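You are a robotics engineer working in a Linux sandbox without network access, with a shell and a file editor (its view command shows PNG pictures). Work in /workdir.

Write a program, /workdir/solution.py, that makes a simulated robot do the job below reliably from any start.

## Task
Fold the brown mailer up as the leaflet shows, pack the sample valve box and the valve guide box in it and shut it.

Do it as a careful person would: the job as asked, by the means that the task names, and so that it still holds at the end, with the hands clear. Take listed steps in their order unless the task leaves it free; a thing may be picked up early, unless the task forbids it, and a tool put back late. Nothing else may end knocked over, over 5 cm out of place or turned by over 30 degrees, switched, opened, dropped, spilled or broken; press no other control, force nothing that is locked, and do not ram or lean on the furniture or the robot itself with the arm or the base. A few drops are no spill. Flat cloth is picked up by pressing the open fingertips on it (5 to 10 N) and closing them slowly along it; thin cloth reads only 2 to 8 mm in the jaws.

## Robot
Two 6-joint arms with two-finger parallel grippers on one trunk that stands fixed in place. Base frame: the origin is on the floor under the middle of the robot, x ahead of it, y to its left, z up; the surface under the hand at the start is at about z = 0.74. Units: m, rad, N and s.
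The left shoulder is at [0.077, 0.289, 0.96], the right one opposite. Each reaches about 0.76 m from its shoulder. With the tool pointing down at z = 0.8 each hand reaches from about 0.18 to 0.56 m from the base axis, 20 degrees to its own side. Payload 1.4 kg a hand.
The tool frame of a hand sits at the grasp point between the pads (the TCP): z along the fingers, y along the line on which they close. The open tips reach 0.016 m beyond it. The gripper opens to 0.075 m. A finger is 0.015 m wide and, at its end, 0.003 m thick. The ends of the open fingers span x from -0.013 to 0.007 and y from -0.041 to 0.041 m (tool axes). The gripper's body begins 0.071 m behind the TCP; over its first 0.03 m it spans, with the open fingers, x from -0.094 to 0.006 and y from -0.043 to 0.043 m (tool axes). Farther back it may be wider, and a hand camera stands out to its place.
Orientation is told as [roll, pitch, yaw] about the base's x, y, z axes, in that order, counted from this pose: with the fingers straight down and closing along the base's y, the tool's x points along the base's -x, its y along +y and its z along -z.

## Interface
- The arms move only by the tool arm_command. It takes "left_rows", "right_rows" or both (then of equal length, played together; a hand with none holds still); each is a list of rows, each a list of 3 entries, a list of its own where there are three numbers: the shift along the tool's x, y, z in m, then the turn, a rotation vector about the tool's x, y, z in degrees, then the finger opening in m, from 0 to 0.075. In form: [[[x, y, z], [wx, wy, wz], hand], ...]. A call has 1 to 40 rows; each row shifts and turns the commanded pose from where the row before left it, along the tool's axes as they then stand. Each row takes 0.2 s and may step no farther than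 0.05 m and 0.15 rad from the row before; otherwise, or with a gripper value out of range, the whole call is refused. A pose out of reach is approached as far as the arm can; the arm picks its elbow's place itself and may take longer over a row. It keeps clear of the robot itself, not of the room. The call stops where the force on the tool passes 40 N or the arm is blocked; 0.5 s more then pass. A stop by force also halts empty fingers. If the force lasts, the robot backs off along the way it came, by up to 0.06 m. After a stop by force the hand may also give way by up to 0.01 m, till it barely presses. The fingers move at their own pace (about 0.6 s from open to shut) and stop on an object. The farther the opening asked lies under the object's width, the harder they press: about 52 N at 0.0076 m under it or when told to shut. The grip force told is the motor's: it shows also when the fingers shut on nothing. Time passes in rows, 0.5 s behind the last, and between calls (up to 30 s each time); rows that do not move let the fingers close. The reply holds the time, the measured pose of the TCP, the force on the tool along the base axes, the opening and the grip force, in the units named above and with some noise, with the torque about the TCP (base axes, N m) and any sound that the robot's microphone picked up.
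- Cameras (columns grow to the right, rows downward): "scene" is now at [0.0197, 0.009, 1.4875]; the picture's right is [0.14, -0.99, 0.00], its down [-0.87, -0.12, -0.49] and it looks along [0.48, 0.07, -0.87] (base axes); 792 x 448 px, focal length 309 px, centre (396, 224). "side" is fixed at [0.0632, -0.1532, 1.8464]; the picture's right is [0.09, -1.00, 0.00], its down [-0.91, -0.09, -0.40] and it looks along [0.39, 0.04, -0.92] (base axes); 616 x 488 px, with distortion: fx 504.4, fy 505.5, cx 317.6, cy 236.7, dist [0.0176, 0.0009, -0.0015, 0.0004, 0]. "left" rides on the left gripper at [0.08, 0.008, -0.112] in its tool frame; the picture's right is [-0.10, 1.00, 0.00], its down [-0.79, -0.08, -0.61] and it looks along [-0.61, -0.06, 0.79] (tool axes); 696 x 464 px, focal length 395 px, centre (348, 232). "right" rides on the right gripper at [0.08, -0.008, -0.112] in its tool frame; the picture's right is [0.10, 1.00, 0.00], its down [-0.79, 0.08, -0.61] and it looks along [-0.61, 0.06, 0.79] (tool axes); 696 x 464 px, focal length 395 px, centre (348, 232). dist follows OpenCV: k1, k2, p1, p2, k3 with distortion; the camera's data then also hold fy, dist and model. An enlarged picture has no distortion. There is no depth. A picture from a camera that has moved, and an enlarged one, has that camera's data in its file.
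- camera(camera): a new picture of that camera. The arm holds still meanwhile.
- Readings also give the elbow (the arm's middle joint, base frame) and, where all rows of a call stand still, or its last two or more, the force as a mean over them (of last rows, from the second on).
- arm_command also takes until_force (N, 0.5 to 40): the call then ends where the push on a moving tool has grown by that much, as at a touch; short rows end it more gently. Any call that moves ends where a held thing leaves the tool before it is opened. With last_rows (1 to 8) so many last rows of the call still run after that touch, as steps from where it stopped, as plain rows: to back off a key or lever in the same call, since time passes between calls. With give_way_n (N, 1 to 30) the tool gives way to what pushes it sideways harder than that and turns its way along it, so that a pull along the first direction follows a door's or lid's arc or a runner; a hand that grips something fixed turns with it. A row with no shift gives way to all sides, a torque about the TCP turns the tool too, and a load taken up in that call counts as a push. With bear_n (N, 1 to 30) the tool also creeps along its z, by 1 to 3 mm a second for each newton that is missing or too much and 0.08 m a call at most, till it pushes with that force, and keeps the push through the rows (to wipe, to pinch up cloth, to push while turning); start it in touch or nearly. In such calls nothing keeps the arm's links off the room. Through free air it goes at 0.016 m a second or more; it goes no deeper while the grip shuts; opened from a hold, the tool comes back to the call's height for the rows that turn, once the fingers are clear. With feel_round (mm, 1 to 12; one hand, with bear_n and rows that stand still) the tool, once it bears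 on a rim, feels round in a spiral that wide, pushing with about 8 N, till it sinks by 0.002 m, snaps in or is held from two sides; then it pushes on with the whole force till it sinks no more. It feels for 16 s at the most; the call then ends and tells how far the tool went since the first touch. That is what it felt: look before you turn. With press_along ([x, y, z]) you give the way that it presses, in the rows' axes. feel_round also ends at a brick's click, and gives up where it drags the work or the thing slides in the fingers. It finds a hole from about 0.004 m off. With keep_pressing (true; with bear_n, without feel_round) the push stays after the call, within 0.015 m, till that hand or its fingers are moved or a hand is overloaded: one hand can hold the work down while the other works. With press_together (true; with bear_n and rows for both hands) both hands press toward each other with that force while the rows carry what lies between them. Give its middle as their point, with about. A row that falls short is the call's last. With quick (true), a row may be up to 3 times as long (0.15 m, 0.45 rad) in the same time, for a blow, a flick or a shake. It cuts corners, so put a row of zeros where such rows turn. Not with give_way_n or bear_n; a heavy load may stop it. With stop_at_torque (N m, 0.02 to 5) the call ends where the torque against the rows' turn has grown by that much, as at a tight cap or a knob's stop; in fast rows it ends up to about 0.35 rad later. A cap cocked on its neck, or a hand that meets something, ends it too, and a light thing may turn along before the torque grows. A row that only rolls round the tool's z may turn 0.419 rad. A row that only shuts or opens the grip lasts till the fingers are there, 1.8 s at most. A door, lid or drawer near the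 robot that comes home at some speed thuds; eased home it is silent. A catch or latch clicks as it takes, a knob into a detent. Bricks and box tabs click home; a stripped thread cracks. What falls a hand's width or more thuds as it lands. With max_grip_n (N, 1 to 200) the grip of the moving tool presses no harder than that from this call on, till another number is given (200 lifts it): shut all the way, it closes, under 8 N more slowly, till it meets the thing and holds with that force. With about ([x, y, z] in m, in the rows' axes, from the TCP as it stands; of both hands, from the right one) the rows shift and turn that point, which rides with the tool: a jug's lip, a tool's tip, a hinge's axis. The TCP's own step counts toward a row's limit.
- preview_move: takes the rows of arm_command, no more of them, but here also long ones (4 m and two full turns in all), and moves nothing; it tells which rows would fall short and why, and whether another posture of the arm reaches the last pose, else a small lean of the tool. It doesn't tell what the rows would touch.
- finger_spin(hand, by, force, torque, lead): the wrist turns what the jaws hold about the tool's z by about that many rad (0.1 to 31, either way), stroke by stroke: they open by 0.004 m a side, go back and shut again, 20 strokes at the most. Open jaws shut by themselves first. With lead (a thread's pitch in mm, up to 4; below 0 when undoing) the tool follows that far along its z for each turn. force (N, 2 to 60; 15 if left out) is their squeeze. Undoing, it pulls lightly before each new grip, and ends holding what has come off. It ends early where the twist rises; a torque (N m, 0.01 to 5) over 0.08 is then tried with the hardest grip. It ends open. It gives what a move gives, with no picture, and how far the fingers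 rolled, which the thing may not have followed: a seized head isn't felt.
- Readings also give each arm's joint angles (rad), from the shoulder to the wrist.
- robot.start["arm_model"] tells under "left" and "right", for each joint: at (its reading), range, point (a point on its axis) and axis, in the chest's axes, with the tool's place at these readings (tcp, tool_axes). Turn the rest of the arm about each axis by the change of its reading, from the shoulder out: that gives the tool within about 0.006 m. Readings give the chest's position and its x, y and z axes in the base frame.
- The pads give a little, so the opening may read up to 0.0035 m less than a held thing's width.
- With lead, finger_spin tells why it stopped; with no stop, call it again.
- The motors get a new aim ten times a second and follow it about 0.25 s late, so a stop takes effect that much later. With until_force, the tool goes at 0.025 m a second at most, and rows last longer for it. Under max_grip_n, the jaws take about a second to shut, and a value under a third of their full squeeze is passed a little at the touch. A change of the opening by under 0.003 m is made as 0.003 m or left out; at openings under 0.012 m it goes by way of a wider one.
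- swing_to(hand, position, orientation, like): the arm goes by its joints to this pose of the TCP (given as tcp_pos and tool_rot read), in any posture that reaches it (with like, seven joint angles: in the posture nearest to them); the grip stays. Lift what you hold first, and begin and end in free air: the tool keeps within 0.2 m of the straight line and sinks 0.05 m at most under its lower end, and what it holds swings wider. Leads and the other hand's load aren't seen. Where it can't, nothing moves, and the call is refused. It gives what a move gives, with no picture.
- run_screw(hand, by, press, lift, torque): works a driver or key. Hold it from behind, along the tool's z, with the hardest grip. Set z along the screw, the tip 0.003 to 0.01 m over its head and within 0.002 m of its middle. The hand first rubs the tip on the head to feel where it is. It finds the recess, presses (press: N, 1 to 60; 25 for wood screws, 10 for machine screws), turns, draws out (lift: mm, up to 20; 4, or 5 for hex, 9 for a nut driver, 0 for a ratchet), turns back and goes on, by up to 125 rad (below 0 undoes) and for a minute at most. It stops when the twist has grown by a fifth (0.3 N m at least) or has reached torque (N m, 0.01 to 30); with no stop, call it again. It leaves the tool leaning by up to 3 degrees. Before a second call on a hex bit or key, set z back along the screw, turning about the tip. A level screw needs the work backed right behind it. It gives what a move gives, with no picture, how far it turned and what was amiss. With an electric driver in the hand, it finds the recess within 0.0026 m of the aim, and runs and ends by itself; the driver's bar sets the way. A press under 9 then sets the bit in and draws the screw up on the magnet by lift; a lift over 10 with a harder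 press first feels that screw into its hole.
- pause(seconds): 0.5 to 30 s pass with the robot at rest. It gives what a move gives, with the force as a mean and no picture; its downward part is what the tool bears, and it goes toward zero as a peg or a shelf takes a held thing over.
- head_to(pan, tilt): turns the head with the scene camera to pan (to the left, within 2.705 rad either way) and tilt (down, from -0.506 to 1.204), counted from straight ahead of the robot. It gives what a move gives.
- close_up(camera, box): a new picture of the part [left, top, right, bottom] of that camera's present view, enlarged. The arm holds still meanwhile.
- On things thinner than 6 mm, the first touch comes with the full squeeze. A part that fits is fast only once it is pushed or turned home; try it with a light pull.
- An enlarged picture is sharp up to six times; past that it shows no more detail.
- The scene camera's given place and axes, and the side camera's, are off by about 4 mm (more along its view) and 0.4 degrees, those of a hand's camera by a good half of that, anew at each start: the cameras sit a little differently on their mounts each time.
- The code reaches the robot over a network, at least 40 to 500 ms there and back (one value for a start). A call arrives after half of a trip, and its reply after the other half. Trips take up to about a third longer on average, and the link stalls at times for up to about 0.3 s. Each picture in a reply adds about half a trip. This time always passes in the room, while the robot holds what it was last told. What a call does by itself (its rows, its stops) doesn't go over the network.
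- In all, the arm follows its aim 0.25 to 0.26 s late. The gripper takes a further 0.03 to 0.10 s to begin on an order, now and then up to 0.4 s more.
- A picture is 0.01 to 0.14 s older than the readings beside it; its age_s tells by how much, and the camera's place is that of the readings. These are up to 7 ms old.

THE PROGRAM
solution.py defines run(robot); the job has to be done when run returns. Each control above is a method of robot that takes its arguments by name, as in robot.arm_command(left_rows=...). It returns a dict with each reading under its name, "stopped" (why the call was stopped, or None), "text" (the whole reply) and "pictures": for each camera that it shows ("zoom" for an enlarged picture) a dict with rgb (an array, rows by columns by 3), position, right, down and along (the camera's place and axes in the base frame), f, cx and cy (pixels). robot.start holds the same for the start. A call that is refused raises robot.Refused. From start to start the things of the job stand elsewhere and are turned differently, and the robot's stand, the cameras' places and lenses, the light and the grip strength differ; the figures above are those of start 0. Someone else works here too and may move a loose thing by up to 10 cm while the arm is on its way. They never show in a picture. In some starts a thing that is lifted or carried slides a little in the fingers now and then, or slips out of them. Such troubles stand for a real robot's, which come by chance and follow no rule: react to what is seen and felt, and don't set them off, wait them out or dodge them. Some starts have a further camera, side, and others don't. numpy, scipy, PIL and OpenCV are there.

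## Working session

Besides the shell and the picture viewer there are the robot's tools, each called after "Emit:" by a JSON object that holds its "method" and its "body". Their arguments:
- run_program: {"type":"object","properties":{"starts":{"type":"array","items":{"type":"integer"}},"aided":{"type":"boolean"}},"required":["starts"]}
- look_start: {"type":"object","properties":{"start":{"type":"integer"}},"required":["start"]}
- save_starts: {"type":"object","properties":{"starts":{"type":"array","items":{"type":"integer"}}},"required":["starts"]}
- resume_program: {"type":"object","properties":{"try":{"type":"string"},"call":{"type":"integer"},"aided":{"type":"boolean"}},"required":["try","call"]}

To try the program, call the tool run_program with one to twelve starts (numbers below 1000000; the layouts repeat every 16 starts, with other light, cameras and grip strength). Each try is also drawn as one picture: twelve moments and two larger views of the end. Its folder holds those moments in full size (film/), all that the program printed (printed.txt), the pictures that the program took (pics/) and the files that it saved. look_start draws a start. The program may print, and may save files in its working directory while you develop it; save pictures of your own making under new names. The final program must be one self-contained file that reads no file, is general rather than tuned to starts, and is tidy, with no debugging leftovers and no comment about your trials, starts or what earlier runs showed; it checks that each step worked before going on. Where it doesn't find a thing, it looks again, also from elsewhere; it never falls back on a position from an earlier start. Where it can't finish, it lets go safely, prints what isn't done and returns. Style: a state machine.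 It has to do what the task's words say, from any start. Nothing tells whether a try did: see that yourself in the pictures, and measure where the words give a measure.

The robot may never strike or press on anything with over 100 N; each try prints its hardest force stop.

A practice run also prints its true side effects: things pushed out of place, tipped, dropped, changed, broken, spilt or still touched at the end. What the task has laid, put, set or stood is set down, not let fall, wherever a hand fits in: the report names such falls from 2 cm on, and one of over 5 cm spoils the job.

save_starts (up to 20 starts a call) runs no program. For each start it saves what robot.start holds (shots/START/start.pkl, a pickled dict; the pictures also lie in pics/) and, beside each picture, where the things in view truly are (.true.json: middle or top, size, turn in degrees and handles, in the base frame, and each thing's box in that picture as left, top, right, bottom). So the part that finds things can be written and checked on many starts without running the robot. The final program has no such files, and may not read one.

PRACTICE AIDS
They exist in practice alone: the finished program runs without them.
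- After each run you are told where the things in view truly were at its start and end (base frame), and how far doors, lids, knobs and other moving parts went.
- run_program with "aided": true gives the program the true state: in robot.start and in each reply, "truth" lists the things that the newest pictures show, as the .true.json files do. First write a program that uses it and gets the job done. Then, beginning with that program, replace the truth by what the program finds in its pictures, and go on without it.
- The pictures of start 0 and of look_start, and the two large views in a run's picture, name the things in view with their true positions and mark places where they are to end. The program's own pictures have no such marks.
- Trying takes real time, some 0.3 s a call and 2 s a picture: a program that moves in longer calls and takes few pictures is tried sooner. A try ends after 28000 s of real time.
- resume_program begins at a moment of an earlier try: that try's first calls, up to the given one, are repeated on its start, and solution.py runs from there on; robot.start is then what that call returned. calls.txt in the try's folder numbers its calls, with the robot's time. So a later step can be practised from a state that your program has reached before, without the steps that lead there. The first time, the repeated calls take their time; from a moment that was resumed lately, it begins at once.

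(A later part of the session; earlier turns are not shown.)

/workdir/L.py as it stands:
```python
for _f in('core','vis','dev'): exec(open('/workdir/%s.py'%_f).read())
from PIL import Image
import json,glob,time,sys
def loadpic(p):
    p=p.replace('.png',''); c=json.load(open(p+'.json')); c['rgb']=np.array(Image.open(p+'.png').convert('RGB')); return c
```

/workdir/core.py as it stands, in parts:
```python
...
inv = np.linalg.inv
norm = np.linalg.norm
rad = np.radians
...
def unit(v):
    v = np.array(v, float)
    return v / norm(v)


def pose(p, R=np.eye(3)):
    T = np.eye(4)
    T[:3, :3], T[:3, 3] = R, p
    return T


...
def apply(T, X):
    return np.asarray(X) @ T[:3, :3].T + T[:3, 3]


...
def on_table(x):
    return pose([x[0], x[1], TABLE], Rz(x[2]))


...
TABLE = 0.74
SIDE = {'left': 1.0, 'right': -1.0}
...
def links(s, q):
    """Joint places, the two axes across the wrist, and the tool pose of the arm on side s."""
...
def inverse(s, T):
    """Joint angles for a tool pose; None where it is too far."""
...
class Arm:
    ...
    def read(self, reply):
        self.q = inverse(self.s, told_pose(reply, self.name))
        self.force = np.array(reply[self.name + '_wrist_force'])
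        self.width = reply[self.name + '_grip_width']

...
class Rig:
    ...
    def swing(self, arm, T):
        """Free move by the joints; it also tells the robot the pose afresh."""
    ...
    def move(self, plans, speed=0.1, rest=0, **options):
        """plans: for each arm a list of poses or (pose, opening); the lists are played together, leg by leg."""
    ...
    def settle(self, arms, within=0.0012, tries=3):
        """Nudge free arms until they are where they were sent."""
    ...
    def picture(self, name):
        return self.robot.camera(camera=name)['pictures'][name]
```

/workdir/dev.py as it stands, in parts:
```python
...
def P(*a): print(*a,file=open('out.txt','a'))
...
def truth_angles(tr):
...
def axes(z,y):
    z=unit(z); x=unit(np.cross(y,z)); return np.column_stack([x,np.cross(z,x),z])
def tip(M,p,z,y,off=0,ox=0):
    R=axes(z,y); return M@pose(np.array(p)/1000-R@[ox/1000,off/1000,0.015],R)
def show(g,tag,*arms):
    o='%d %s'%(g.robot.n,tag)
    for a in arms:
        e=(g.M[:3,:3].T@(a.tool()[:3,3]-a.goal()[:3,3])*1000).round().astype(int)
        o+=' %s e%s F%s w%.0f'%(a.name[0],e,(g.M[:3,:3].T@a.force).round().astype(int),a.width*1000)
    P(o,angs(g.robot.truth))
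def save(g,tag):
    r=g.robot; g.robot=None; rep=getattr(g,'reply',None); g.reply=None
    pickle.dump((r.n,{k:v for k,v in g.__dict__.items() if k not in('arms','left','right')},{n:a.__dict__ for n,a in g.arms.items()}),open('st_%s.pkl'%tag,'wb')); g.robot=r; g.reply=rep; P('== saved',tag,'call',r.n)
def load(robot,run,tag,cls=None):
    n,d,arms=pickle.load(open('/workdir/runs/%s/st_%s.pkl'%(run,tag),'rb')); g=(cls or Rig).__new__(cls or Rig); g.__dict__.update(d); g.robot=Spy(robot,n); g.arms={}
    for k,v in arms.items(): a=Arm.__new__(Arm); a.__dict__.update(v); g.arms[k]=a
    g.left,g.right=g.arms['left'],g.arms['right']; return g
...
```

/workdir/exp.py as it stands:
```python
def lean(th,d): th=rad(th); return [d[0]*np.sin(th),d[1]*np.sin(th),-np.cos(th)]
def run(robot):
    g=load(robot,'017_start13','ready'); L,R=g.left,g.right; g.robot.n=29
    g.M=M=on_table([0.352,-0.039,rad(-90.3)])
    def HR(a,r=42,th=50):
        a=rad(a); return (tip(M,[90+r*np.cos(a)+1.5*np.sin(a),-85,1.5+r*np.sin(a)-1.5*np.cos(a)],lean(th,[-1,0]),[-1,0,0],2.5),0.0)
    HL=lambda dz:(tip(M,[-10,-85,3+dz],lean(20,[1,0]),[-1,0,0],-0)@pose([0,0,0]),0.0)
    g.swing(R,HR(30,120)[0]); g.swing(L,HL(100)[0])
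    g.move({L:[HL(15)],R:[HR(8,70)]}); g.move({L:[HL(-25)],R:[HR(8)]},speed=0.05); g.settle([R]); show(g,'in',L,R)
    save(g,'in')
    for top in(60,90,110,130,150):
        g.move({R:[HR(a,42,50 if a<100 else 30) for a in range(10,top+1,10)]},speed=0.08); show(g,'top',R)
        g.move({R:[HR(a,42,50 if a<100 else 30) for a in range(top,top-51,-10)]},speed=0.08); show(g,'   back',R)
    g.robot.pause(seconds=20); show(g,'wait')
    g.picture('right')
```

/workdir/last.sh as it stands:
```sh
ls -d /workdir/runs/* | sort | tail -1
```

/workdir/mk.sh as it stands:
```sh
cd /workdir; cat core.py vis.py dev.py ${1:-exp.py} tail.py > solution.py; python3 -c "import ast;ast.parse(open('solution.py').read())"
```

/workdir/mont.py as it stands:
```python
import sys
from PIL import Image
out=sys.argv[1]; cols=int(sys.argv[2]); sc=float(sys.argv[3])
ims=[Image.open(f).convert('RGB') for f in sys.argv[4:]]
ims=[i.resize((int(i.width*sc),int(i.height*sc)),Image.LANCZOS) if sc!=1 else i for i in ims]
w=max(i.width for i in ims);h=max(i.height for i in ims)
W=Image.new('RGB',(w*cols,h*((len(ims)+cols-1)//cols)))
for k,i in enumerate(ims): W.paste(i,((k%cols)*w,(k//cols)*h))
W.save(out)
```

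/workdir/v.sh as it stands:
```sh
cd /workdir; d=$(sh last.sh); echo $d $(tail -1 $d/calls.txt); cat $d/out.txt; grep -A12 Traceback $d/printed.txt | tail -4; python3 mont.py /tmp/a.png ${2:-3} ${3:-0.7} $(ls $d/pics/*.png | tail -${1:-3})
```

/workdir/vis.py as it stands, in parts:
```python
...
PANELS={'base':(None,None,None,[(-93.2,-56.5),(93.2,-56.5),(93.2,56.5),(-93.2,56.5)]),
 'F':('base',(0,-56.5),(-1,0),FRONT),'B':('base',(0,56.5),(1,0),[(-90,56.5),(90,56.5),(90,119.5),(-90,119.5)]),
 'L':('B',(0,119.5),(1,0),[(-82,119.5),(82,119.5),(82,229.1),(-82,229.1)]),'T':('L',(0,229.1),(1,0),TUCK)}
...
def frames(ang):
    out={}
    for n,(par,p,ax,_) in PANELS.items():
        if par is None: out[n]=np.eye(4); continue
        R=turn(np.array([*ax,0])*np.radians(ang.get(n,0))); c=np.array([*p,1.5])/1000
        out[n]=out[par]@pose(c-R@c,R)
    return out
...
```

Emit:
{"method": "resume_program", "body": {"try": "017_start13", "call": 29, "aided": true}}

```text
start 13: the program ran to its end; ended at 39 s after 3 calls; force stops 0; side effects: none; picture: runs/018_start13/film.png
truly, at the start (base frame, m): brown mailer middle [0.356, -0.043, 0.741], turned -91.0 degrees; sample valve box middle [0.353, 0.221, 0.757], turned -167.0 degrees; brown mailer inside top [0.36, -0.043, 0.743], turned -91.0 degrees; valve guide box middle [0.416, -0.375, 0.75], turned 103.0 degrees; brown mailer left front ear middle [0.27, 0.073, 0.741], turned to -0.0 degrees (shut 90.0, open 0.0); brown mailer left outer wall middle [0.357, 0.082, 0.741], turned to -0.0 degrees (shut 90.0, open 0.0); brown mailer left wall top middle [0.357, 0.117, 0.741], turned to 0.0 degrees (shut 90.0, open 0.0); brown mailer left inner wall middle [0.358, 0.151, 0.741], turned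 to 0.0 degrees (shut 90.0, open 0.0); brown mailer right front ear middle [0.268, -0.157, 0.741], turned to -0.0 degrees (shut 90.0, open 0.0); brown mailer right outer wall middle [0.354, -0.168, 0.741], turned to -0.0 degrees (shut 90.0, open 0.0); brown mailer right wall top middle [0.354, -0.203, 0.741], turned to 0.0 degrees (shut 90.0, open 0.0); brown mailer front wall middle [0.268, -0.042, 0.741], turned to 0.0 degrees (shut 90.0, open 0.0); brown mailer right inner wall middle [0.354, -0.237, 0.741], turned to 0.0 degrees (shut 90.0, open 0.0); brown mailer left back ear middle [0.444, 0.071, 0.741], turned to 0.0 degrees (shut 90.0, open 0.0); brown mailer right back ear middle [0.441, -0.159, 0.741], turned to 0.0 degrees (shut 90.0, open 0.0); brown mailer back wall middle [0.444, -0.044, 0.741], turned to -0.0 degrees (shut 90.0, open 0.0)
truly, at the end (base frame, m): brown mailer middle [0.352, -0.039, 0.742], turned -90.0 degrees; sample valve box middle [0.353, 0.221, 0.757], turned -167.0 degrees; brown mailer inside top [0.356, -0.039, 0.743], turned -90.0 degrees; valve guide box middle [0.416, -0.375, 0.75], turned 103.0 degrees; brown mailer front wall middle [0.265, -0.039, 0.742], turned to 0.0 degrees (shut 90.0, open 0.0); brown mailer right front ear middle [0.265, -0.153, 0.75], turned to 18.7 degrees (shut 90.0, open 0.0); brown mailer right inner wall middle [0.352, -0.232, 0.75], turned to 15.8 degrees (shut 90.0, open 0.0); brown mailer right wall top middle [0.352, -0.199, 0.742], turned to -0.5 degrees (shut 90.0, open 0.0); brown mailer left front ear middle [0.266, 0.076, 0.742], turned to 0.0 degrees (shut 90.0, open 0.0); brown mailer right outer wall middle [0.352, -0.164, 0.742], turned to 0.1 degrees (shut 90.0, open 0.0);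 brown mailer left outer wall middle [0.353, 0.086, 0.742], turned to 0.0 degrees (shut 90.0, open 0.0); brown mailer left wall top middle [0.353, 0.121, 0.742], turned to 0.0 degrees (shut 90.0, open 0.0); brown mailer back wall middle [0.441, -0.039, 0.742], turned to -0.0 degrees (shut 90.0, open 0.0); brown mailer right back ear middle [0.439, -0.154, 0.742], turned to 0.0 degrees (shut 90.0, open 0.0); brown mailer left inner wall middle [0.353, 0.155, 0.742], turned to 0.0 degrees (shut 90.0, open 0.0); brown mailer left back ear middle [0.439, 0.076, 0.742], turned to 0.0 degrees (shut 90.0, open 0.0)
truly, parts that move: brown mailer left front ear turns from 90 (shut) to 0 (open) degrees: -0 at the start, -0 to -0 on the way, 0 at the end; brown mailer left outer wall turns from 90 (shut) to 0 (open) degrees: -0 at the start, -0 to 0.1 on the way, 0 at the end; brown mailer left wall top turns from 90 (shut) to 0 (open) degrees: 0 at the start, 0 to 0 on the way, 0 at the end; brown mailer left inner wall turns from 90 (shut) to 0 (open) degrees: 0 at the start, 0 to 0 on the way, 0 at the end; brown mailer right front ear turns from 90 (shut) to 0 (open) degrees: -0 at the start, -0 to 46.8 on the way, 18.7 at the end; brown mailer right outer wall turns from 90 (shut) to 0 (open) degrees: -0 at the start, -0 to 0.1 on the way, 0.1 at the end; brown mailer right wall top turns from 90 (shut) to 0 (open) degrees: 0 at the start, -1.1 to 0.2 on the way, -0.5 at the end; brown mailer front wall turns from 90 (shut) to 0 (open) degrees: 0 at the start, 0 to 0 on the way, 0 at the end
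```

```bash
cd /workdir && sh v.sh 1 1 1
```

```text
/workdir/runs/018_start13 32 39.3 s arm_command
EXC Stuck a move was cut short: row 4 (row 4: the arm would meet the robot's body; short by 0.011 m and 0.0 rad) [('run', 463), ('move', 264), ('send', 242)]
```

```bash
cd /workdir && sed -i 's/lean(th,\[-1,0\]),\[-1,0,0\],2.5),0.0)/lean(th,[-1,0]),[0,-1,0],0,6.5),0.0)/; s/lean(20,\[1,0\]),\[-1,0,0\],-0)/lean(30,[1,0]),[0,1,0],-0)/; s/\[-10,-85,3+dz\]/[-20,-75,3+dz]/; s/r=42,th=50/r=45,th=50/; s/HR(a,42,/HR(a,45,/g' exp.py && sh mk.sh; python3 fake.py 13; python3 -c "
exec(open('/workdir/L.py').read())
print(axes([-.7,0,-.7],[0,-1,0])[:,0], axes([.5,0,-.8],[0,1,0])[:,0])"
```

```text
dry run ok
[ 0.707  0.    -0.707] [-0.848  0.    -0.53 ]
```

```bash
cd /workdir && sed -i 's/\[0,-1,0\],0,6.5)/[0,1,0],0,6.5)/; s/th=50/th=30/; s/50 if a<100 else 30/30/g; s/HR(8)/HR(10)/' exp.py && sh mk.sh; python3 fake.py 13
```

```text
dry run ok
```

Emit:
{"method": "resume_program", "body": {"try": "017_start13", "call": 29, "aided": true}}

```text
start 13: the program ran to its end; ended at 41 s after 4 calls; force stops 1, the hardest at 40 N; side effects: sample box front is still touched; picture: runs/019_start13/film.png
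truly, at the start (base frame, m): brown mailer middle [0.356, -0.043, 0.741], turned -91.0 degrees; sample valve box middle [0.353, 0.221, 0.757], turned -167.0 degrees; brown mailer inside top [0.36, -0.043, 0.743], turned -91.0 degrees; valve guide box middle [0.416, -0.375, 0.75], turned 103.0 degrees; brown mailer left front ear middle [0.27, 0.073, 0.741], turned to -0.0 degrees (shut 90.0, open 0.0); brown mailer left outer wall middle [0.357, 0.082, 0.741], turned to -0.0 degrees (shut 90.0, open 0.0); brown mailer left wall top middle [0.357, 0.117, 0.741], turned to 0.0 degrees (shut 90.0, open 0.0); brown mailer left inner wall middle [0.358, 0.151, 0.741], turned to 0.0 degrees (shut 90.0, open 0.0); brown mailer right front ear middle [0.268, -0.157, 0.741], turned to -0.0 degrees (shut 90.0, open 0.0); brown mailer right outer wall middle [0.354, -0.168, 0.741], turned to -0.0 degrees (shut 90.0, open 0.0); brown mailer right wall top middle [0.354, -0.203, 0.741], turned to 0.0 degrees (shut 90.0, open 0.0); brown mailer front wall middle [0.268, -0.042, 0.741], turned to 0.0 degrees (shut 90.0, open 0.0); brown mailer right inner wall middle [0.354, -0.237, 0.741], turned to 0.0 degrees (shut 90.0, open 0.0); brown mailer left back ear middle [0.444, 0.071, 0.741], turned to 0.0 degrees (shut 90.0, open 0.0); brown mailer right back ear middle [0.441, -0.159, 0.741], turned to 0.0 degrees (shut 90.0, open 0.0); brown mailer back wall middle [0.444, -0.044, 0.741], turned to -0.0 degrees (shut 90.0, open 0.0)
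truly, at the end (base frame, m): brown mailer middle [0.355, -0.044, 0.742], turned -90.0 degrees; sample valve box middle [0.353, 0.221, 0.757], turned -167.0 degrees; brown mailer inside top [0.359, -0.044, 0.743], turned -90.0 degrees; valve guide box middle [0.416, -0.375, 0.75], turned 103.0 degrees; brown mailer front wall middle [0.268, -0.044, 0.741], turned to 0.0 degrees (shut 90.0, open 0.0); brown mailer right front ear middle [0.269, -0.158, 0.75], turned to 18.8 degrees (shut 90.0, open 0.0); brown mailer left front ear middle [0.268, 0.071, 0.742], turned to 0.0 degrees (shut 90.0, open 0.0); brown mailer right wall top middle [0.356, -0.204, 0.742], turned to -0.5 degrees (shut 90.0, open 0.0); brown mailer right outer wall middle [0.356, -0.169, 0.742], turned to 0.1 degrees (shut 90.0, open 0.0); brown mailer right inner wall middle [0.356, -0.237, 0.75], turned to 15.8 degrees (shut 90.0, open 0.0); brown mailer left outer wall middle [0.355, 0.081, 0.742], turned to 0.0 degrees (shut 90.0, open 0.0); brown mailer left wall top middle [0.355, 0.116, 0.742], turned to 0.0 degrees (shut 90.0, open 0.0); brown mailer back wall middle [0.444, -0.044, 0.742], turned to -0.0 degrees (shut 90.0, open 0.0); brown mailer left inner wall middle [0.355, 0.15, 0.742], turned to 0.0 degrees (shut 90.0, open 0.0); brown mailer right back ear middle [0.442, -0.159, 0.742], turned to 0.0 degrees (shut 90.0, open 0.0); brown mailer left back ear middle [0.442, 0.071, 0.742], turned to 0.0 degrees (shut 90.0, open 0.0)
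truly, parts that move: brown mailer left front ear turns from 90 (shut) to 0 (open) degrees: -0 at the start, -0 to -0 on the way, 0 at the end; brown mailer left outer wall turns from 90 (shut) to 0 (open) degrees: -0 at the start, -0 to -0 on the way, 0 at the end; brown mailer left wall top turns from 90 (shut) to 0 (open) degrees: 0 at the start, 0 to 0 on the way, 0 at the end; brown mailer left inner wall turns from 90 (shut) to 0 (open) degrees: 0 at the start, 0 to 0 on the way, 0 at the end; brown mailer right front ear turns from 90 (shut) to 0 (open) degrees: -0 at the start, -0 to 18.8 on the way, 18.8 at the end; brown mailer right outer wall turns from 90 (shut) to 0 (open) degrees: -0 at the start, -0 to 0.1 on the way, 0.1 at the end; brown mailer right wall top turns from 90 (shut) to 0 (open) degrees: 0 at the start, -0.5 to 0 on the way, -0.5 at the end; brown mailer front wall turns from 90 (shut) to 0 (open) degrees: 0 at the start, 0 to 0 on the way, 0 at the end
```

```bash
cd /workdir && sh v.sh 1 1 1
```

```text
/workdir/runs/019_start13 33 41.2 s arm_command
  ~ 33 stops so far 1, the hardest at 40 N
  ~ 33 stopped in row 4 (right hand) the force on the tool passed its limit at 40 N (the readings are from after the stop); the commanded
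EXC Stuck a move was cut short: stopped in row 4 (right hand): the force on the tool passed its limit at 40 N (the readings are from after the stop); the commanded pose is now the measured one [('run', 463), ('move', 264), ('send', 242)]
```

```bash
cd /workdir && d=runs/019_start13; tail -5 $d/calls.txt; python3 -c "
from PIL import Image
im=Image.open('$d/film.png'); print(im.size); w,h=im.size; im.crop((0,int(h*0.55),w,h)).save('/tmp/a.png')"
```

```text
29 35.2 s camera
30 36.7 s swing_to
31 37.9 s swing_to
32 39.6 s arm_command
33 41.2 s arm_command
(1280, 1000)
```

View /tmp/a.png

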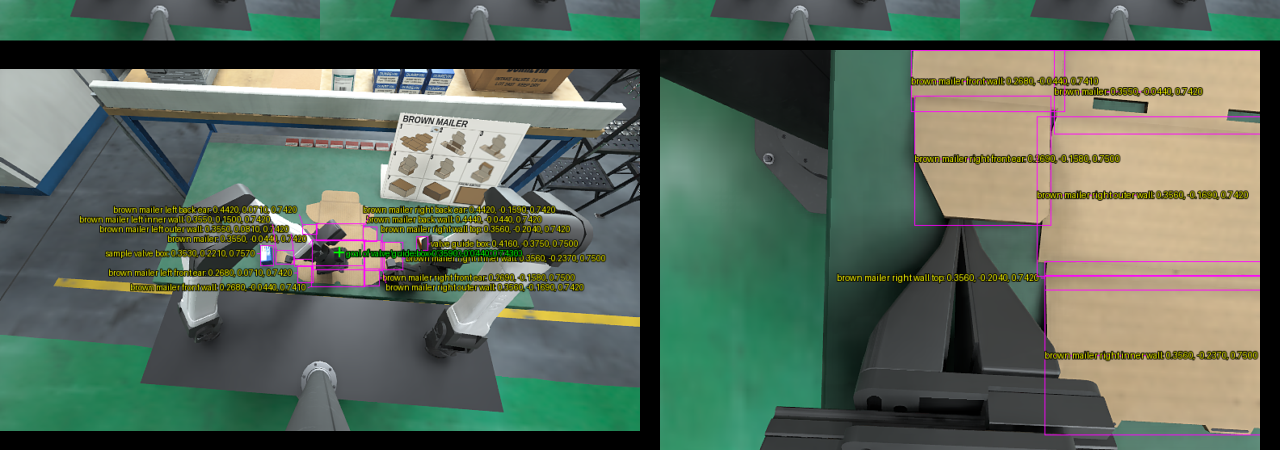

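```bash
cd /workdir && cat > exp.py <<'EOF'
def lean(th,d): th=rad(th); return [d[0]*np.sin(th),d[1]*np.sin(th),-np.cos(th)]
def run(robot):
    g=load(robot,'017_start13','ready'); L,R=g.left,g.right; g.robot.n=29
    g.M=M=on_table([0.352,-0.039,rad(-90.3)])
    def HR(a,r=52,th=45):
        a=rad(a); return (tip(M,[163+r*np.cos(a)+1.5*np.sin(a),0,1.5+r*np.sin(a)-1.5*np.cos(a)],lean(th,[-1,0]),[-1,0,0],2.5),0.0)
    HL=lambda dz:(tip(M,[120,0,3+dz],lean(50,[1,0]),[-1,0,0],-2.5),0.0)
    g.swing(R,HR(40,120)[0]); g.swing(L,HL(100)[0])
    g.move({L:[HL(15)],R:[HR(7,75)]}); g.move({L:[HL(-25)],R:[HR(8)]},speed=0.05); g.settle([R]); show(g,'in',L,R)
    save(g,'in')
    for top in(60,80,100,120,140):
        g.move({R:[HR(a,50) for a in range(top-50,top+1,10)]},speed=0.08); show(g,'top',R)
        g.move({R:[HR(a,50) for a in range(top,max(5,top-71),-10)]},speed=0.08); show(g,'   back',R)
    g.robot.pause(seconds=20); show(g,'wait')
    g.picture('right')
EOF
sh mk.sh; python3 fake.py 13
```

```text
dry run ok
```

Emit:
{"method": "resume_program", "body": {"try": "017_start13", "call": 29, "aided": true}}

```text
start 13: the program ran to its end; ended at 85 s after 17 calls; force stops 0; side effects: sample box right side is still touched; picture: runs/020_start13/film.png
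truly, at the start (base frame, m): brown mailer middle [0.356, -0.043, 0.741], turned -91.0 degrees; sample valve box middle [0.353, 0.221, 0.757], turned -167.0 degrees; brown mailer inside top [0.36, -0.043, 0.743], turned -91.0 degrees; valve guide box middle [0.416, -0.375, 0.75], turned 103.0 degrees; brown mailer left front ear middle [0.27, 0.073, 0.741], turned to -0.0 degrees (shut 90.0, open 0.0); brown mailer left outer wall middle [0.357, 0.082, 0.741], turned to -0.0 degrees (shut 90.0, open 0.0); brown mailer left wall top middle [0.357, 0.117, 0.741], turned to 0.0 degrees (shut 90.0, open 0.0); brown mailer left inner wall middle [0.358, 0.151, 0.741], turned to 0.0 degrees (shut 90.0, open 0.0); brown mailer right front ear middle [0.268, -0.157, 0.741], turned to -0.0 degrees (shut 90.0, open 0.0); brown mailer right outer wall middle [0.354, -0.168, 0.741], turned to -0.0 degrees (shut 90.0, open 0.0); brown mailer right wall top middle [0.354, -0.203, 0.741], turned to 0.0 degrees (shut 90.0, open 0.0); brown mailer front wall middle [0.268, -0.042, 0.741], turned to 0.0 degrees (shut 90.0, open 0.0); brown mailer right inner wall middle [0.354, -0.237, 0.741], turned to 0.0 degrees (shut 90.0, open 0.0); brown mailer left back ear middle [0.444, 0.071, 0.741], turned to 0.0 degrees (shut 90.0, open 0.0); brown mailer right back ear middle [0.441, -0.159, 0.741], turned to 0.0 degrees (shut 90.0, open 0.0); brown mailer back wall middle [0.444, -0.044, 0.741], turned to -0.0 degrees (shut 90.0, open 0.0)
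truly, at the end (base frame, m): brown mailer middle [0.353, -0.04, 0.741], turned -90.0 degrees; sample valve box middle [0.353, 0.221, 0.757], turned -167.0 degrees; brown mailer inside top [0.357, -0.04, 0.743], turned -90.0 degrees; valve guide box middle [0.416, -0.375, 0.75], turned 103.0 degrees; brown mailer right outer wall middle [0.353, -0.165, 0.741], turned to -0.0 degrees (shut 90.0, open 0.0); brown mailer right inner wall middle [0.353, -0.214, 0.771], turned to 67.2 degrees (shut 90.0, open 0.0); brown mailer right wall top middle [0.353, -0.2, 0.742], turned to 3.2 degrees (shut 90.0, open 0.0); brown mailer right back ear middle [0.44, -0.155, 0.742], turned to 0.0 degrees (shut 90.0, open 0.0); brown mailer right front ear middle [0.266, -0.154, 0.75], turned to 18.7 degrees (shut 90.0, open 0.0); brown mailer back wall middle [0.441, -0.04, 0.741], turned to -0.0 degrees (shut 90.0, open 0.0); brown mailer front wall middle [0.265, -0.041, 0.742], turned to 0.0 degrees (shut 90.0, open 0.0); brown mailer right lid wing middle [0.528, -0.145, 0.742], turned to 0.0 degrees (shut 90.0, open 0.0); brown mailer lid middle [0.527, -0.04, 0.741], turned to 0.0 degrees (shut 90.0, open 0.0); brown mailer left outer wall middle [0.352, 0.085, 0.741], turned to -0.0 degrees (shut 90.0, open 0.0); brown mailer left back ear middle [0.439, 0.075, 0.742], turned to 0.0 degrees (shut 90.0, open 0.0); brown mailer left front ear middle [0.266, 0.074, 0.742], turned to 0.0 degrees (shut 90.0, open 0.0)
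truly, parts that move: brown mailer left front ear turns from 90 (shut) to 0 (open) degrees: -0 at the start, -0 to -0 on the way, 0 at the end; brown mailer left outer wall turns from 90 (shut) to 0 (open) degrees: -0 at the start, -0 to -0 on the way, -0 at the end; brown mailer left wall top turns from 90 (shut) to 0 (open) degrees: 0 at the start, 0 to 0 on the way, 0 at the end; brown mailer left inner wall turns from 90 (shut) to 0 (open) degrees: 0 at the start, 0 to 0 on the way, 0 at the end; brown mailer right front ear turns from 90 (shut) to 0 (open) degrees: -0 at the start, -0 to 18.7 on the way, 18.7 at the end; brown mailer right outer wall turns from 90 (shut) to 0 (open) degrees: -0 at the start, -0 to 0.1 on the way, -0 at the end; brown mailer right wall top turns from 90 (shut) to 0 (open) degrees: 0 at the start, -0.5 to 15.2 on the way, 3.2 at the end; brown mailer front wall turns from 90 (shut) to 0 (open) degrees: 0 at the start, 0 to 0 on the way, 0 at the end
```

```bash
cd /workdir && sh v.sh 1 1 1
```

```text
/workdir/runs/020_start13 46 85.0 s camera
34 in l e[15  7 25] F[-2 -1  5] w0 r e[0 0 0] F[3 1 0] w0 rFE=19 rI=17 M(353 -40 0)-90/0
== saved in call 34
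35 top r e[ 4 -1 -4] F[ 3  1 -1] w0 rFE=19 rI=42 rT=12 M(353 -40 0)-90/0
36    back r e[ 2  0 -1] F[ 0 -2  3] w0 rFE=19 rI=18 M(353 -40 0)-90/0
37 top r e[ 6 -1 -4] F[ 4  1 -1] w0 rFE=19 rI=57 rT=15 M(353 -40 0)-90/0
38    back r e[ 1  0 -1] F[-1 -1  1] w0 rFE=19 rI=26 rT=2 M(353 -40 0)-90/0
39 top r e[ 5 -1 -3] F[ 2  1 -1] w0 rFE=19 rI=82 rT=15 M(353 -40 0)-90/0
40    back r e[ 1  0 -1] F[0 1 0] w0 rFE=19 rI=40 rT=3 M(353 -40 0)-90/0
41 top r e[ 4  0 -2] F[3 1 1] w0 rFE=19 rI=107 rT=13 M(353 -40 0)-90/0
42    back r e[ 0  0 -1] F[-1 -1  1] w0 rFE=19 rI=53 rT=3 M(353 -40 0)-90/0
43 top r e[ 3  0 -2] F[1 0 2] w0 rFE=19 rI=131 rT=12 M(353 -40 0)-90/0
44    back r e[ 0 -1 -1] F[-1 -2  0] w0 rFE=19 rI=68 rT=3 M(353 -40 0)-90/0
45 wait rFE=19 rI=67 rT=3 M(353 -40 0)-90/0
```

```bash
cd /workdir
cat > exp.py <<'EOF'
def lean(th,d): th=rad(th); return [d[0]*np.sin(th),d[1]*np.sin(th),-np.cos(th)]
def run(robot):
    g=load(robot,'020_start13','in'); L,R=g.left,g.right
    g.M=M=on_table([0.353,-0.040,rad(-90.3)])
    def HR(a,r=52,th=45,s=1):
        a=rad(a); return (tip(M,[163+r*np.cos(a)+s*1.5*np.sin(a),0,1.5+r*np.sin(a)-s*1.5*np.cos(a)],lean(th,[-1,0]),[-1,0,0],2.5*s),0.0)
    HL=lambda X,dz:(tip(M,[X,0,3+dz],lean(50,[1,0]),[-1,0,0],-2.5),0.0)
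    g.move({R:[HR(a,50) for a in range(10,101,10)]},speed=0.08); show(g,'top',R)
    g.move({R:[HR(a,50) for a in range(100,30,-10)]},speed=0.08); show(g,'back',R)
    g.move({L:[HL(120,15),HL(75,15),HL(75,-25)]},speed=0.08)
    for top in(150,165,180,195):
        g.move({R:[HR(a,45) for a in range(top-105,top+1,15)]},speed=0.08); show(g,'top',R)
        g.move({R:[HR(a,45) for a in range(top,top-121,-15)]},speed=0.08); show(g,'   back',R)
    g.picture('right')
    g.move({R:[HR(70,90,30),HR(110,90,10),HR(115,50,0,-1)]},speed=0.08); show(g,'over',R)
    for low in(60,30,5):
        g.move({R:[HR(a,45,0,-1) for a in range(105,low-1,-5)]},speed=0.1); show(g,'low',R)
        g.move({R:[HR(a,45,0,-1) for a in range(low,111,5)]},speed=0.1); show(g,'   back',R)
    g.robot.pause(seconds=30); show(g,'wait')
EOF
sh mk.sh; python3 fake.py 13
```

```text
dry run ok
```

Emit:
{"method": "resume_program", "body": {"try": "020_start13", "call": 34, "aided": true}}

```text
start 13: the program ran to its end; ended at 127 s after 20 calls; force stops 0; side effects: sample box is still touched; picture: runs/021_start13/film.png
truly, at the start (base frame, m): brown mailer middle [0.356, -0.043, 0.741], turned -91.0 degrees; sample valve box middle [0.353, 0.221, 0.757], turned -167.0 degrees; brown mailer inside top [0.36, -0.043, 0.743], turned -91.0 degrees; valve guide box middle [0.416, -0.375, 0.75], turned 103.0 degrees; brown mailer left front ear middle [0.27, 0.073, 0.741], turned to -0.0 degrees (shut 90.0, open 0.0); brown mailer left outer wall middle [0.357, 0.082, 0.741], turned to -0.0 degrees (shut 90.0, open 0.0); brown mailer left wall top middle [0.357, 0.117, 0.741], turned to 0.0 degrees (shut 90.0, open 0.0); brown mailer left inner wall middle [0.358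, 0.151, 0.741], turned to 0.0 degrees (shut 90.0, open 0.0); brown mailer right front ear middle [0.268, -0.157, 0.741], turned to -0.0 degrees (shut 90.0, open 0.0); brown mailer right outer wall middle [0.354, -0.168, 0.741], turned to -0.0 degrees (shut 90.0, open 0.0); brown mailer right wall top middle [0.354, -0.203, 0.741], turned to 0.0 degrees (shut 90.0, open 0.0); brown mailer front wall middle [0.268, -0.042, 0.741], turned to 0.0 degrees (shut 90.0, open 0.0); brown mailer right inner wall middle [0.354, -0.237, 0.741], turned to 0.0 degrees (shut 90.0, open 0.0); brown mailer left back ear middle [0.444, 0.071, 0.741], turned to 0.0 degrees (shut 90.0, open 0.0); brown mailer right back ear middle [0.441, -0.159, 0.741], turned to 0.0 degrees (shut 90.0, open 0.0); brown mailer back wall middle [0.444, -0.044, 0.741], turned to -0.0 degrees (shut 90.0, open 0.0)
truly, at the end (base frame, m): brown mailer middle [0.352, -0.039, 0.741], turned -90.0 degrees; sample valve box middle [0.353, 0.221, 0.757], turned -167.0 degrees; brown mailer inside top [0.356, -0.039, 0.743], turned -90.0 degrees; valve guide box middle [0.416, -0.375, 0.75], turned 103.0 degrees; brown mailer right outer wall middle [0.351, -0.164, 0.741], turned to -0.0 degrees (shut 90.0, open 0.0); brown mailer right wall top middle [0.351, -0.199, 0.742], turned to 6.9 degrees (shut 90.0, open 0.0); brown mailer right inner wall middle [0.351, -0.227, 0.76], turned to 28.4 degrees (shut 90.0, open 0.0); brown mailer right back ear middle [0.438, -0.154, 0.742], turned to 0.0 degrees (shut 90.0, open 0.0); brown mailer right front ear middle [0.265, -0.152, 0.75], turned to 18.7 degrees (shut 90.0, open 0.0); brown mailer back wall middle [0.44, -0.039, 0.741], turned to -0.0 degrees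 (shut 90.0, open 0.0); brown mailer front wall middle [0.264, -0.038, 0.742], turned to 0.0 degrees (shut 90.0, open 0.0); brown mailer right lid wing middle [0.526, -0.145, 0.742], turned to 0.0 degrees (shut 90.0, open 0.0); brown mailer lid middle [0.526, -0.039, 0.741], turned to 0.0 degrees (shut 90.0, open 0.0); brown mailer left outer wall middle [0.352, 0.086, 0.741], turned to -0.0 degrees (shut 90.0, open 0.0); brown mailer left back ear middle [0.439, 0.076, 0.742], turned to 0.0 degrees (shut 90.0, open 0.0); brown mailer left front ear middle [0.265, 0.077, 0.742], turned to 0.0 degrees (shut 90.0, open 0.0)
truly, parts that move: brown mailer left front ear turns from 90 (shut) to 0 (open) degrees: -0 at the start, -0 to -0 on the way, 0 at the end; brown mailer left outer wall turns from 90 (shut) to 0 (open) degrees: -0 at the start, -0 to -0 on the way, -0 at the end; brown mailer left wall top turns from 90 (shut) to 0 (open) degrees: 0 at the start, 0 to 0 on the way, 0 at the end; brown mailer left inner wall turns from 90 (shut) to 0 (open) degrees: 0 at the start, 0 to 0 on the way, 0 at the end; brown mailer right front ear turns from 90 (shut) to 0 (open) degrees: -0 at the start, -0 to 18.7 on the way, 18.7 at the end; brown mailer right outer wall turns from 90 (shut) to 0 (open) degrees: -0 at the start, -0 to 0.1 on the way, -0 at the end; brown mailer right wall top turns from 90 (shut) to 0 (open) degrees: 0 at the start, -0.5 to 25.9 on the way, 6.9 at the end; brown mailer front wall turns from 90 (shut) to 0 (open) degrees: 0 at the start, 0 to 0 on the way, 0 at the end
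```

```bash
cd /workdir && sh v.sh 1 1 1
```

```text
/workdir/runs/021_start13 54 126.7 s pause
35 top r e[ 6  0 -3] F[ 2  1 -1] w0 rFE=19 rI=80 rT=15 M(353 -40 0)-90/0
36 back r e[ 0 -1 -1] F[-1 -2  1] w0 rFE=19 rI=39 rT=3 M(353 -40 0)-90/0
38 top r e[ 3  1 -1] F[1 1 2] w0 rFE=19 rI=141 rT=12 M(352 -39 0)-90/0
39    back r e[-1 -1  0] F[-1 -1  0] w0 rFE=19 rI=72 rT=3 M(352 -39 0)-90/0
40 top r e[ 4 -1  1] F[ 3 -1  3] w0 rFE=19 rI=155 rT=13 M(352 -39 0)-90/0
41    back r e[0 0 0] F[-1 -1  1] w0 rFE=19 rI=80 rT=3 M(352 -39 0)-90/0
42 top r e[0 0 6] F[1 1 4] w0 rFE=19 rI=154 rT=26 M(352 -39 0)-90/0
43    back r e[-1 -2  0] F[-2 -2  0] w0 rFE=19 rI=85 rT=10 M(352 -39 0)-90/0
44 top r e[-6  1 16] F[ 0 -1  6] w0 rFE=19 rI=154 rT=26 M(352 -39 0)-90/0
45    back r e[1 0 0] F[0 0 0] w0 rFE=19 rI=88 rT=11 M(352 -39 0)-90/0
47 over r e[-1  0 -1] F[ 1 -2  0] w0 rFE=19 rI=88 rT=11 M(352 -39 0)-90/0
48 low r e[ 0  0 -2] F[-1  2  0] w0 rFE=19 rI=52 rT=6 M(352 -39 0)-90/0
49    back r e[ 1 -1 -1] F[ 1 -1  0] w0 rFE=19 rI=70 rT=7 M(352 -39 0)-90/0
50 low r e[ 0 -1 -1] F[ 0 -1  1] w0 rFE=19 rI=25 rT=3 M(352 -39 0)-90/0
51    back r e[ 1 -1 -1] F[0 0 0] w0 rFE=19 rI=53 rT=7 M(352 -39 0)-90/0
52 low r e[ 1 -1  0] F[0 0 2] w0 rFE=19 rI=1 rT=3 M(352 -39 0)-90/0
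53    back r e[ 0  1 -1] F[ 0 -2  0] w0 rFE=19 rI=28 rT=7 M(352 -39 0)-90/0
54 wait rFE=19 rI=28 rT=7 M(352 -39 0)-90/0
```

```bash
cd /workdir && cat > exp.py <<'EOF'
def lean(th,d): th=rad(th); return [d[0]*np.sin(th),d[1]*np.sin(th),-np.cos(th)]
def run(robot):
    g=load(robot,'020_start13','in'); L,R=g.left,g.right
    g.M=M=on_table([0.353,-0.040,rad(-90.3)])
    def HR(a,r=52,th=45,s=1):
        a=rad(a); return (tip(M,[163+r*np.cos(a)+s*1.5*np.sin(a),0,1.5+r*np.sin(a)-s*1.5*np.cos(a)],lean(th,[-1,0]),[-1,0,0],2.5*s),0.0)
    HL=lambda X,dz:(tip(M,[X,0,3+dz],lean(50,[1,0]),[-1,0,0],-2.5),0.0)
    def sh(t): a=truth_angles(g.robot.truth); P('%s t=%.0f I=%.1f T=%.1f'%(t,g.robot.t,a['rI'],a['rT']),R.force.round())
    def cyc(top,hold,back=70):
        g.move({R:[HR(a,48) for a in range(top-back,top+1,10)]},speed=0.15)
        if hold: g.robot.pause(seconds=hold)
        sh('top hold %d'%hold)
        g.move({R:[HR(a,48) for a in range(top,top-back-1,-10)]},speed=0.15); sh('      back')
    cyc(100,0); cyc(100,0); cyc(100,30); cyc(100,0)
    g.move({L:[HL(120,15),HL(75,15),HL(75,-25)]},speed=0.08)
    cyc(140,0,80); cyc(140,0,80); cyc(140,30,80)
    cyc(170,0,100); cyc(170,10,100); cyc(190,0,110); cyc(190,10,100); cyc(190,30,90)
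    g.robot.pause(seconds=30); sh('wait')
EOF
sh mk.sh; python3 fake.py 13 2>&1 | tail -1
```

```text
dry run ok
```

Emit:
{"method": "resume_program", "body": {"try": "020_start13", "call": 34, "aided": true}}

```text
start 13: the program ran to its end; ended at 251 s after 31 calls; force stops 0; side effects: sample box is still touched; picture: runs/022_start13/film.png
truly, at the start (base frame, m): brown mailer middle [0.356, -0.043, 0.741], turned -91.0 degrees; sample valve box middle [0.353, 0.221, 0.757], turned -167.0 degrees; brown mailer inside top [0.36, -0.043, 0.743], turned -91.0 degrees; valve guide box middle [0.416, -0.375, 0.75], turned 103.0 degrees; brown mailer left front ear middle [0.27, 0.073, 0.741], turned to -0.0 degrees (shut 90.0, open 0.0); brown mailer left outer wall middle [0.357, 0.082, 0.741], turned to -0.0 degrees (shut 90.0, open 0.0); brown mailer left wall top middle [0.357, 0.117, 0.741], turned to 0.0 degrees (shut 90.0, open 0.0); brown mailer left inner wall middle [0.358, 0.151, 0.741], turned to 0.0 degrees (shut 90.0, open 0.0); brown mailer right front ear middle [0.268, -0.157, 0.741], turned to -0.0 degrees (shut 90.0, open 0.0); brown mailer right outer wall middle [0.354, -0.168, 0.741], turned to -0.0 degrees (shut 90.0, open 0.0); brown mailer right wall top middle [0.354, -0.203, 0.741], turned to 0.0 degrees (shut 90.0, open 0.0); brown mailer front wall middle [0.268, -0.042, 0.741], turned to 0.0 degrees (shut 90.0, open 0.0); brown mailer right inner wall middle [0.354, -0.237, 0.741], turned to 0.0 degrees (shut 90.0, open 0.0); brown mailer left back ear middle [0.444, 0.071, 0.741], turned to 0.0 degrees (shut 90.0, open 0.0); brown mailer right back ear middle [0.441, -0.159, 0.741], turned to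 0.0 degrees (shut 90.0, open 0.0); brown mailer back wall middle [0.444, -0.044, 0.741], turned to -0.0 degrees (shut 90.0, open 0.0)
truly, at the end (base frame, m): brown mailer middle [0.352, -0.04, 0.741], turned -90.0 degrees; sample valve box middle [0.353, 0.221, 0.757], turned -167.0 degrees; brown mailer inside top [0.356, -0.04, 0.743], turned -90.0 degrees; valve guide box middle [0.416, -0.375, 0.75], turned 103.0 degrees; brown mailer right inner wall middle [0.353, -0.195, 0.773], turned to 92.6 degrees (shut 90.0, open 0.0); brown mailer right outer wall middle [0.353, -0.165, 0.741], turned to -0.0 degrees (shut 90.0, open 0.0); brown mailer right wall top middle [0.353, -0.2, 0.742], turned to 12.6 degrees (shut 90.0, open 0.0); brown mailer right back ear middle [0.439, -0.155, 0.742], turned to 0.0 degrees (shut 90.0, open 0.0); brown mailer right front ear middle [0.266, -0.154, 0.75], turned to 18.7 degrees (shut 90.0, open 0.0); brown mailer back wall middle [0.441, -0.04, 0.741], turned to -0.0 degrees (shut 90.0, open 0.0); brown mailer front wall middle [0.265, -0.04, 0.742], turned to 0.0 degrees (shut 90.0, open 0.0); brown mailer right lid wing middle [0.527, -0.146, 0.742], turned to 0.0 degrees (shut 90.0, open 0.0); brown mailer lid middle [0.527, -0.04, 0.741], turned to 0.0 degrees (shut 90.0, open 0.0); brown mailer left outer wall middle [0.352, 0.085, 0.741], turned to -0.0 degrees (shut 90.0, open 0.0); brown mailer left back ear middle [0.439, 0.075, 0.742], turned to 0.0 degrees (shut 90.0, open 0.0); brown mailer left front ear middle [0.266, 0.075, 0.742], turned to 0.0 degrees (shut 90.0, open 0.0)
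truly, parts that move: brown mailer left front ear turns from 90 (shut) to 0 (open) degrees: -0 at the start, -0 to -0 on the way, 0 at the end; brown mailer left outer wall turns from 90 (shut) to 0 (open) degrees: -0 at the start, -0 to -0 on the way, -0 at the end; brown mailer left wall top turns from 90 (shut) to 0 (open) degrees: 0 at the start, 0 to 0 on the way, 0 at the end; brown mailer left inner wall turns from 90 (shut) to 0 (open) degrees: 0 at the start, 0 to 0 on the way, 0 at the end; brown mailer right front ear turns from 90 (shut) to 0 (open) degrees: -0 at the start, -0 to 18.7 on the way, 18.7 at the end; brown mailer right outer wall turns from 90 (shut) to 0 (open) degrees: -0 at the start, -0 to 3.2 on the way, -0 at the end; brown mailer right wall top turns from 90 (shut) to 0 (open) degrees: 0 at the start, 0 to 25.9 on the way, 12.6 at the end; brown mailer front wall turns from 90 (shut) to 0 (open) degrees: 0 at the start, 0 to 0 on the way, 0 at the end
```

```bash
cd /workdir && sh v.sh 1 1 1 2>&1 | grep -v "^ls\|Trace"
```

```text
/workdir/runs/022_start13 65 251.0 s pause
top hold 0 t=44 I=78.4 T=15.4 [ 2. -2. -2.]
      back t=47 I=37.9 T=2.9 [-1.  0.  1.]
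top hold 0 t=49 I=82.5 T=12.7 [ 1. -3.  0.]
      back t=51 I=41.1 T=2.9 [-0.  0.  1.]
top hold 30 t=84 I=86.3 T=11.9 [ 0. -2. -0.]
      back t=86 I=49.7 T=2.9 [-1.  1.  1.]
top hold 0 t=89 I=87.2 T=10.1 [ 2. -2. -0.]
      back t=91 I=49.9 T=2.9 [-2.  2.  1.]
top hold 0 t=96 I=128.8 T=11.7 [-1. -2.  2.]
      back t=99 I=65.7 T=3.0 [-1. -0.  1.]
top hold 0 t=101 I=132.0 T=10.2 [-1. -1.  1.]
      back t=104 I=69.8 T=3.0 [-0.  2.  0.]
top hold 30 t=137 I=133.0 T=9.4 [ 0. -2.  1.]
      back t=139 I=79.0 T=3.0 [-2.  0.  0.]
top hold 0 t=142 I=154.5 T=17.2 [-1. -3.  4.]
      back t=145 I=85.2 T=4.5 [-2.  1.  0.]
top hold 10 t=158 I=154.4 T=17.4 [ 0. -2.  3.]
      back t=161 I=92.5 T=6.7 [-1.  1.  0.]
top hold 0 t=165 I=154.2 T=25.8 [-1. -0.  5.]
      back t=168 I=92.6 T=10.1 [-1.  2.  1.]
top hold 10 t=181 I=154.1 T=25.9 [-2. -1.  4.]
      back t=184 I=92.7 T=12.5 [-2.  1.  1.]
top hold 30 t=218 I=154.0 T=25.9 [-1. -1.  5.]
      back t=220 I=92.9 T=12.6 [-1.  1. -1.]
wait t=251 I=92.6 T=12.6 [-1.  1. -1.]
  File "/workdir/mont.py", line 6, in <module>
    w=max(i.width for i in ims);h=max(i.height for i in ims)
ValueError: max() iterable argument is empty
```

```bash
cd /workdir
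cat > geo.py <<'EOF'
# offline geometry: clearances and rendering
from scipy.spatial import ConvexHull
def box(x0,x1,y0,y1,z0,z1): return np.array([[x,y,z] for x in(x0,x1) for y in(y0,y1) for z in(z0,z1)],float)
def capsule(a,b,r,n=8):
    a,b=np.array(a,float),np.array(b,float); d=unit(b-a); u=unit(np.cross(d,[.3,.5,.81])); v=np.cross(d,u)
    ring=np.array([u*np.cos(t)+v*np.sin(t) for t in np.arange(n)*2*np.pi/n])*r
    return np.vstack([a+ring,b+ring])
SEC=[(15,-5,6.5,2.5),(-10,-27,7.3,6),(-25,-39,8,13),(-43,-55,8.6,21),(-55,-90,9,25),(-63,-90,9,25)]
class Piece:
    def __init__(s,name,V):
        s.name=name; s.V=V; h=ConvexHull(V); s.E=np.unique(h.equations.round(7),axis=0); s.F=h.simplices; s.N=h.equations[:,:3]
        ed={tuple(sorted((f[i],f[(i+1)%3]))) for f in s.F for i in range(3)}
        s.P=np.vstack([np.linspace(V[a],V[b],int(norm(V[a]-V[b])/0.008)+2) for a,b in ed])
def mk_hand():
    o=[]
    for sg in(1,-1):
        for k in range(len(SEC)-1):
            V=[[x,sg*y,z] for z,x0,x1,t in SEC[k:k+2] for x in(x0,x1) for y in(0,t)]
            o.append((Piece('tip' if k==0 else 'finger',np.array(V)/1000),sg))
    for n,V in(('body',box(-94,6,-43,43,-90,-63)),('motor',capsule((-44,0,-90),(-44,0,-150),29)),('cam',box(76,104,-22,22,-134,-106)),('stick',capsule((-20,0,-125),(80,0,-125),8)),('wrist',capsule((-44,0,-140),(-44,0,-200),36))):
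        o.append((Piece(n,V/1000),0))
    return o
HANDP=mk_hand()
def hand_pieces(T,w,s=None):
    o=[(p,T@pose([0,sg*w/2,0])) for p,sg in HANDP]
    q=inverse(s,T) if s else None
    if q is not None:
        p,R,_=links(s,q)
        o+=[(Piece(n,capsule(a,b,r)),np.eye(4)) for n,a,b,r in(('j4',p[4],p[3]+unit(p[3]-p[4])*0.03,0.042),('fore',p[3],p[2],0.04),('upper',p[2],p[1],0.045))]
    return o
def panel_pts(n,step=3):
    poly=np.array(PANELS[n][3],np.float32); lo,hi=poly.min(0),poly.max(0)
    g=[(x,y) for x in np.arange(lo[0],hi[0],step*2) for y in np.arange(lo[1],hi[1],step*2) if cv2.pointPolygonTest(poly,(float(x),float(y)),False)>=0]
    for a,b in zip(poly,np.roll(poly,-1,0)): g+=list(np.linspace(a,b,int(norm(a-b)/step)+2))
    return np.array([[*p,1.5] for p in g])/1000
PP={n:panel_pts(n) for n in PANELS}
def dist(piece,T,X):
    Y=apply(inv(T),X); return (Y@piece.E[:,:3].T+piece.E[:,3]).max(1).min()
PLATE=Piece('plate',box(-.15,.125,-.42,.42,.885,.90))
def clearances(hands,M,ang,limit=0.004):
    """hands: {name:(T,w)} -> {(hand,part,what):mm}"""
    out={}; Fr=frames(ang); W={n:apply(M@Fr[n],PP[n]) for n in PANELS}; hp={h:hand_pieces(T,w,SIDE[h]) for h,(T,w) in hands.items()}
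    def note(k,d,lim=limit):
        if d<lim: out[k]=min(out.get(k,99),round(d*1000))
    for h,ps in hp.items():
        for p,T in ps:
            V=apply(T,p.V); lo,hi=V.min(0)-0.02,V.max(0)+0.02
            note((h[0],p.name,'table'),V[:,2].min()-TABLE)
            if lo[0]<0.16 and p.name!='upper': note((h[0],p.name,'plate'),dist(PLATE,np.eye(4),apply(T,p.P)),0.03)
            for n,X in W.items():
                X=X[((X>lo)&(X<hi)).all(1)]
                if len(X): note((h[0],p.name,n),dist(p,T,X)-0.0015)
    if len(hp)==2:
        X=np.vstack([apply(T,p.P) for p,T in hp['left']])
        for p,T in hp['right']: note(('r',p.name,'LEFT'),dist(p,T,X),0.02)
    return out
def render(hands,M,ang,eye=(-200,-450,350),at=(0,20,50),f=700,size=(520,400),extra=[],text=''):
    eye=apply(M,np.array(eye)/1000); at=apply(M,np.array(at)/1000); z=unit(at-eye); x=unit(np.cross(z,[0,0.001,1])); C=inv(pose(eye,np.column_stack([x,np.cross(z,x),z])))
    Wd,H=size; img=np.zeros((H,Wd,3),np.uint8); img[:]=(70,120,90); zb=np.zeros((H,Wd)); ids=np.zeros((H,Wd),int); cnt=[0]
    def face(V,col,n=None):
        X=apply(C,V)
        if X[:,2].min()<0.03: return
        uv=X[:,:2]/X[:,2:]*f+[Wd/2,H/2]; x0,y0=np.maximum(uv.min(0).astype(int),0); x1,y1=np.minimum(uv.max(0).astype(int)+2,[Wd,H])
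        if x1<=x0 or y1<=y0: return
        m=np.zeros((y1-y0,x1-x0),np.uint8); cv2.fillPoly(m,[np.round((uv-[x0,y0])*16).astype(np.int32)],1,shift=4)
        nr=np.linalg.svd(X-X.mean(0))[2][2]; d=nr@X[0]
        if abs(d)<1e-5: return
        u,v=np.meshgrid((np.arange(x0,x1)-Wd/2)/f,(np.arange(y0,y1)-H/2)/f); iz=np.clip((nr[0]*u+nr[1]*v+nr[2])/d,1/X[:,2].max(),1/X[:,2].min())
        k=(m>0)&(iz>zb[y0:y1,x0:x1]); zb[y0:y1,x0:x1][k]=iz[k]; img[y0:y1,x0:x1][k]=np.array(col)*(0.55+0.45*abs(nr@unit([.3,.6,.75]))); ids[y0:y1,x0:x1][k]=cnt[0]
    Fr=frames(ang)
    for n,P_ in PANELS.items(): cnt[0]+=1; face(apply(M@Fr[n],np.array([[*p,1.5] for p in P_[3]])/1000),(225,185,130))
    items=[(p,T,(110,130,230) if h=='left' else (230,110,110)) for h,(T0,w) in hands.items() for p,T in hand_pieces(T0,w,SIDE[h])]+extra
    for p,T,col in items:
        cnt[0]+=1; V=apply(T,p.V)
        for fa in p.F: face(V[fa],col)
    e=(ids!=np.roll(ids,1,0))|(ids!=np.roll(ids,1,1)); img[e]=img[e]*0.4
    cv2.putText(img,text,(4,14),0,0.45,(255,255,255),1,cv2.LINE_AA)
    return img
def sheet(imgs,cols=3,out='/tmp/a.png'):
    while len(imgs)%cols: imgs.append(imgs[0]*0)
    Image.fromarray(np.vstack([np.hstack(imgs[i:i+cols]) for i in range(0,len(imgs),cols)])).save(out)
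EOF
cat > L.py <<'EOF'
from PIL import Image
import json,glob,time,sys
for _f in('core','vis','dev','geo'): exec(open('/workdir/%s.py'%_f).read())
def loadpic(p):
    p=p.replace('.png',''); c=json.load(open(p+'.json')); c['rgb']=np.array(Image.open(p+'.png').convert('RGB')); return c
EOF
cat > t8.py <<'EOF'
exec(open('/workdir/L.py').read())
M=on_table([0.352,-0.039,rad(-90.3)])
def lean(th,d): th=rad(th); return [d[0]*np.sin(th),d[1]*np.sin(th),-np.cos(th)]
a=rad(10);R=tip(M,[90+45*np.cos(a),-85,1.5+45*np.sin(a)-1.5],lean(30,[-1,0]),[0,1,0],0,6.5); Lh=tip(M,[-20,-75,3],lean(30,[1,0]),[0,1,0])
h={'left':(Lh,0),'right':(R,0)}; ang={'rFE':19,'rI':16}
t=time.time(); print(clearances(h,M,ang),time.time()-t)
sheet([render(h,M,ang),render(h,M,dict(F=90,B=90,rFE=90,lFE=90,rBE=90,lBE=90,T=90,lO=90,lT=90,lI=90),eye=(400,-400,400))],2); print(time.time()-t)
EOF
python3 t8.py; python3 mont.py /tmp/b.png 4 0.42 $(for i in 0 1 2 3 4 5 6 7 8 9 10 11 12 13 14 15; do echo shots/$i/pics/000_scene.png; done)
```

```text
{('l', 'tip', 'table'): 0, ('l', 'tip', 'F'): -2, ('r', 'tip', 'table'): 2, ('r', 'tip', 'rFE'): 0} 0.01863241195678711
0.18794822692871094
```

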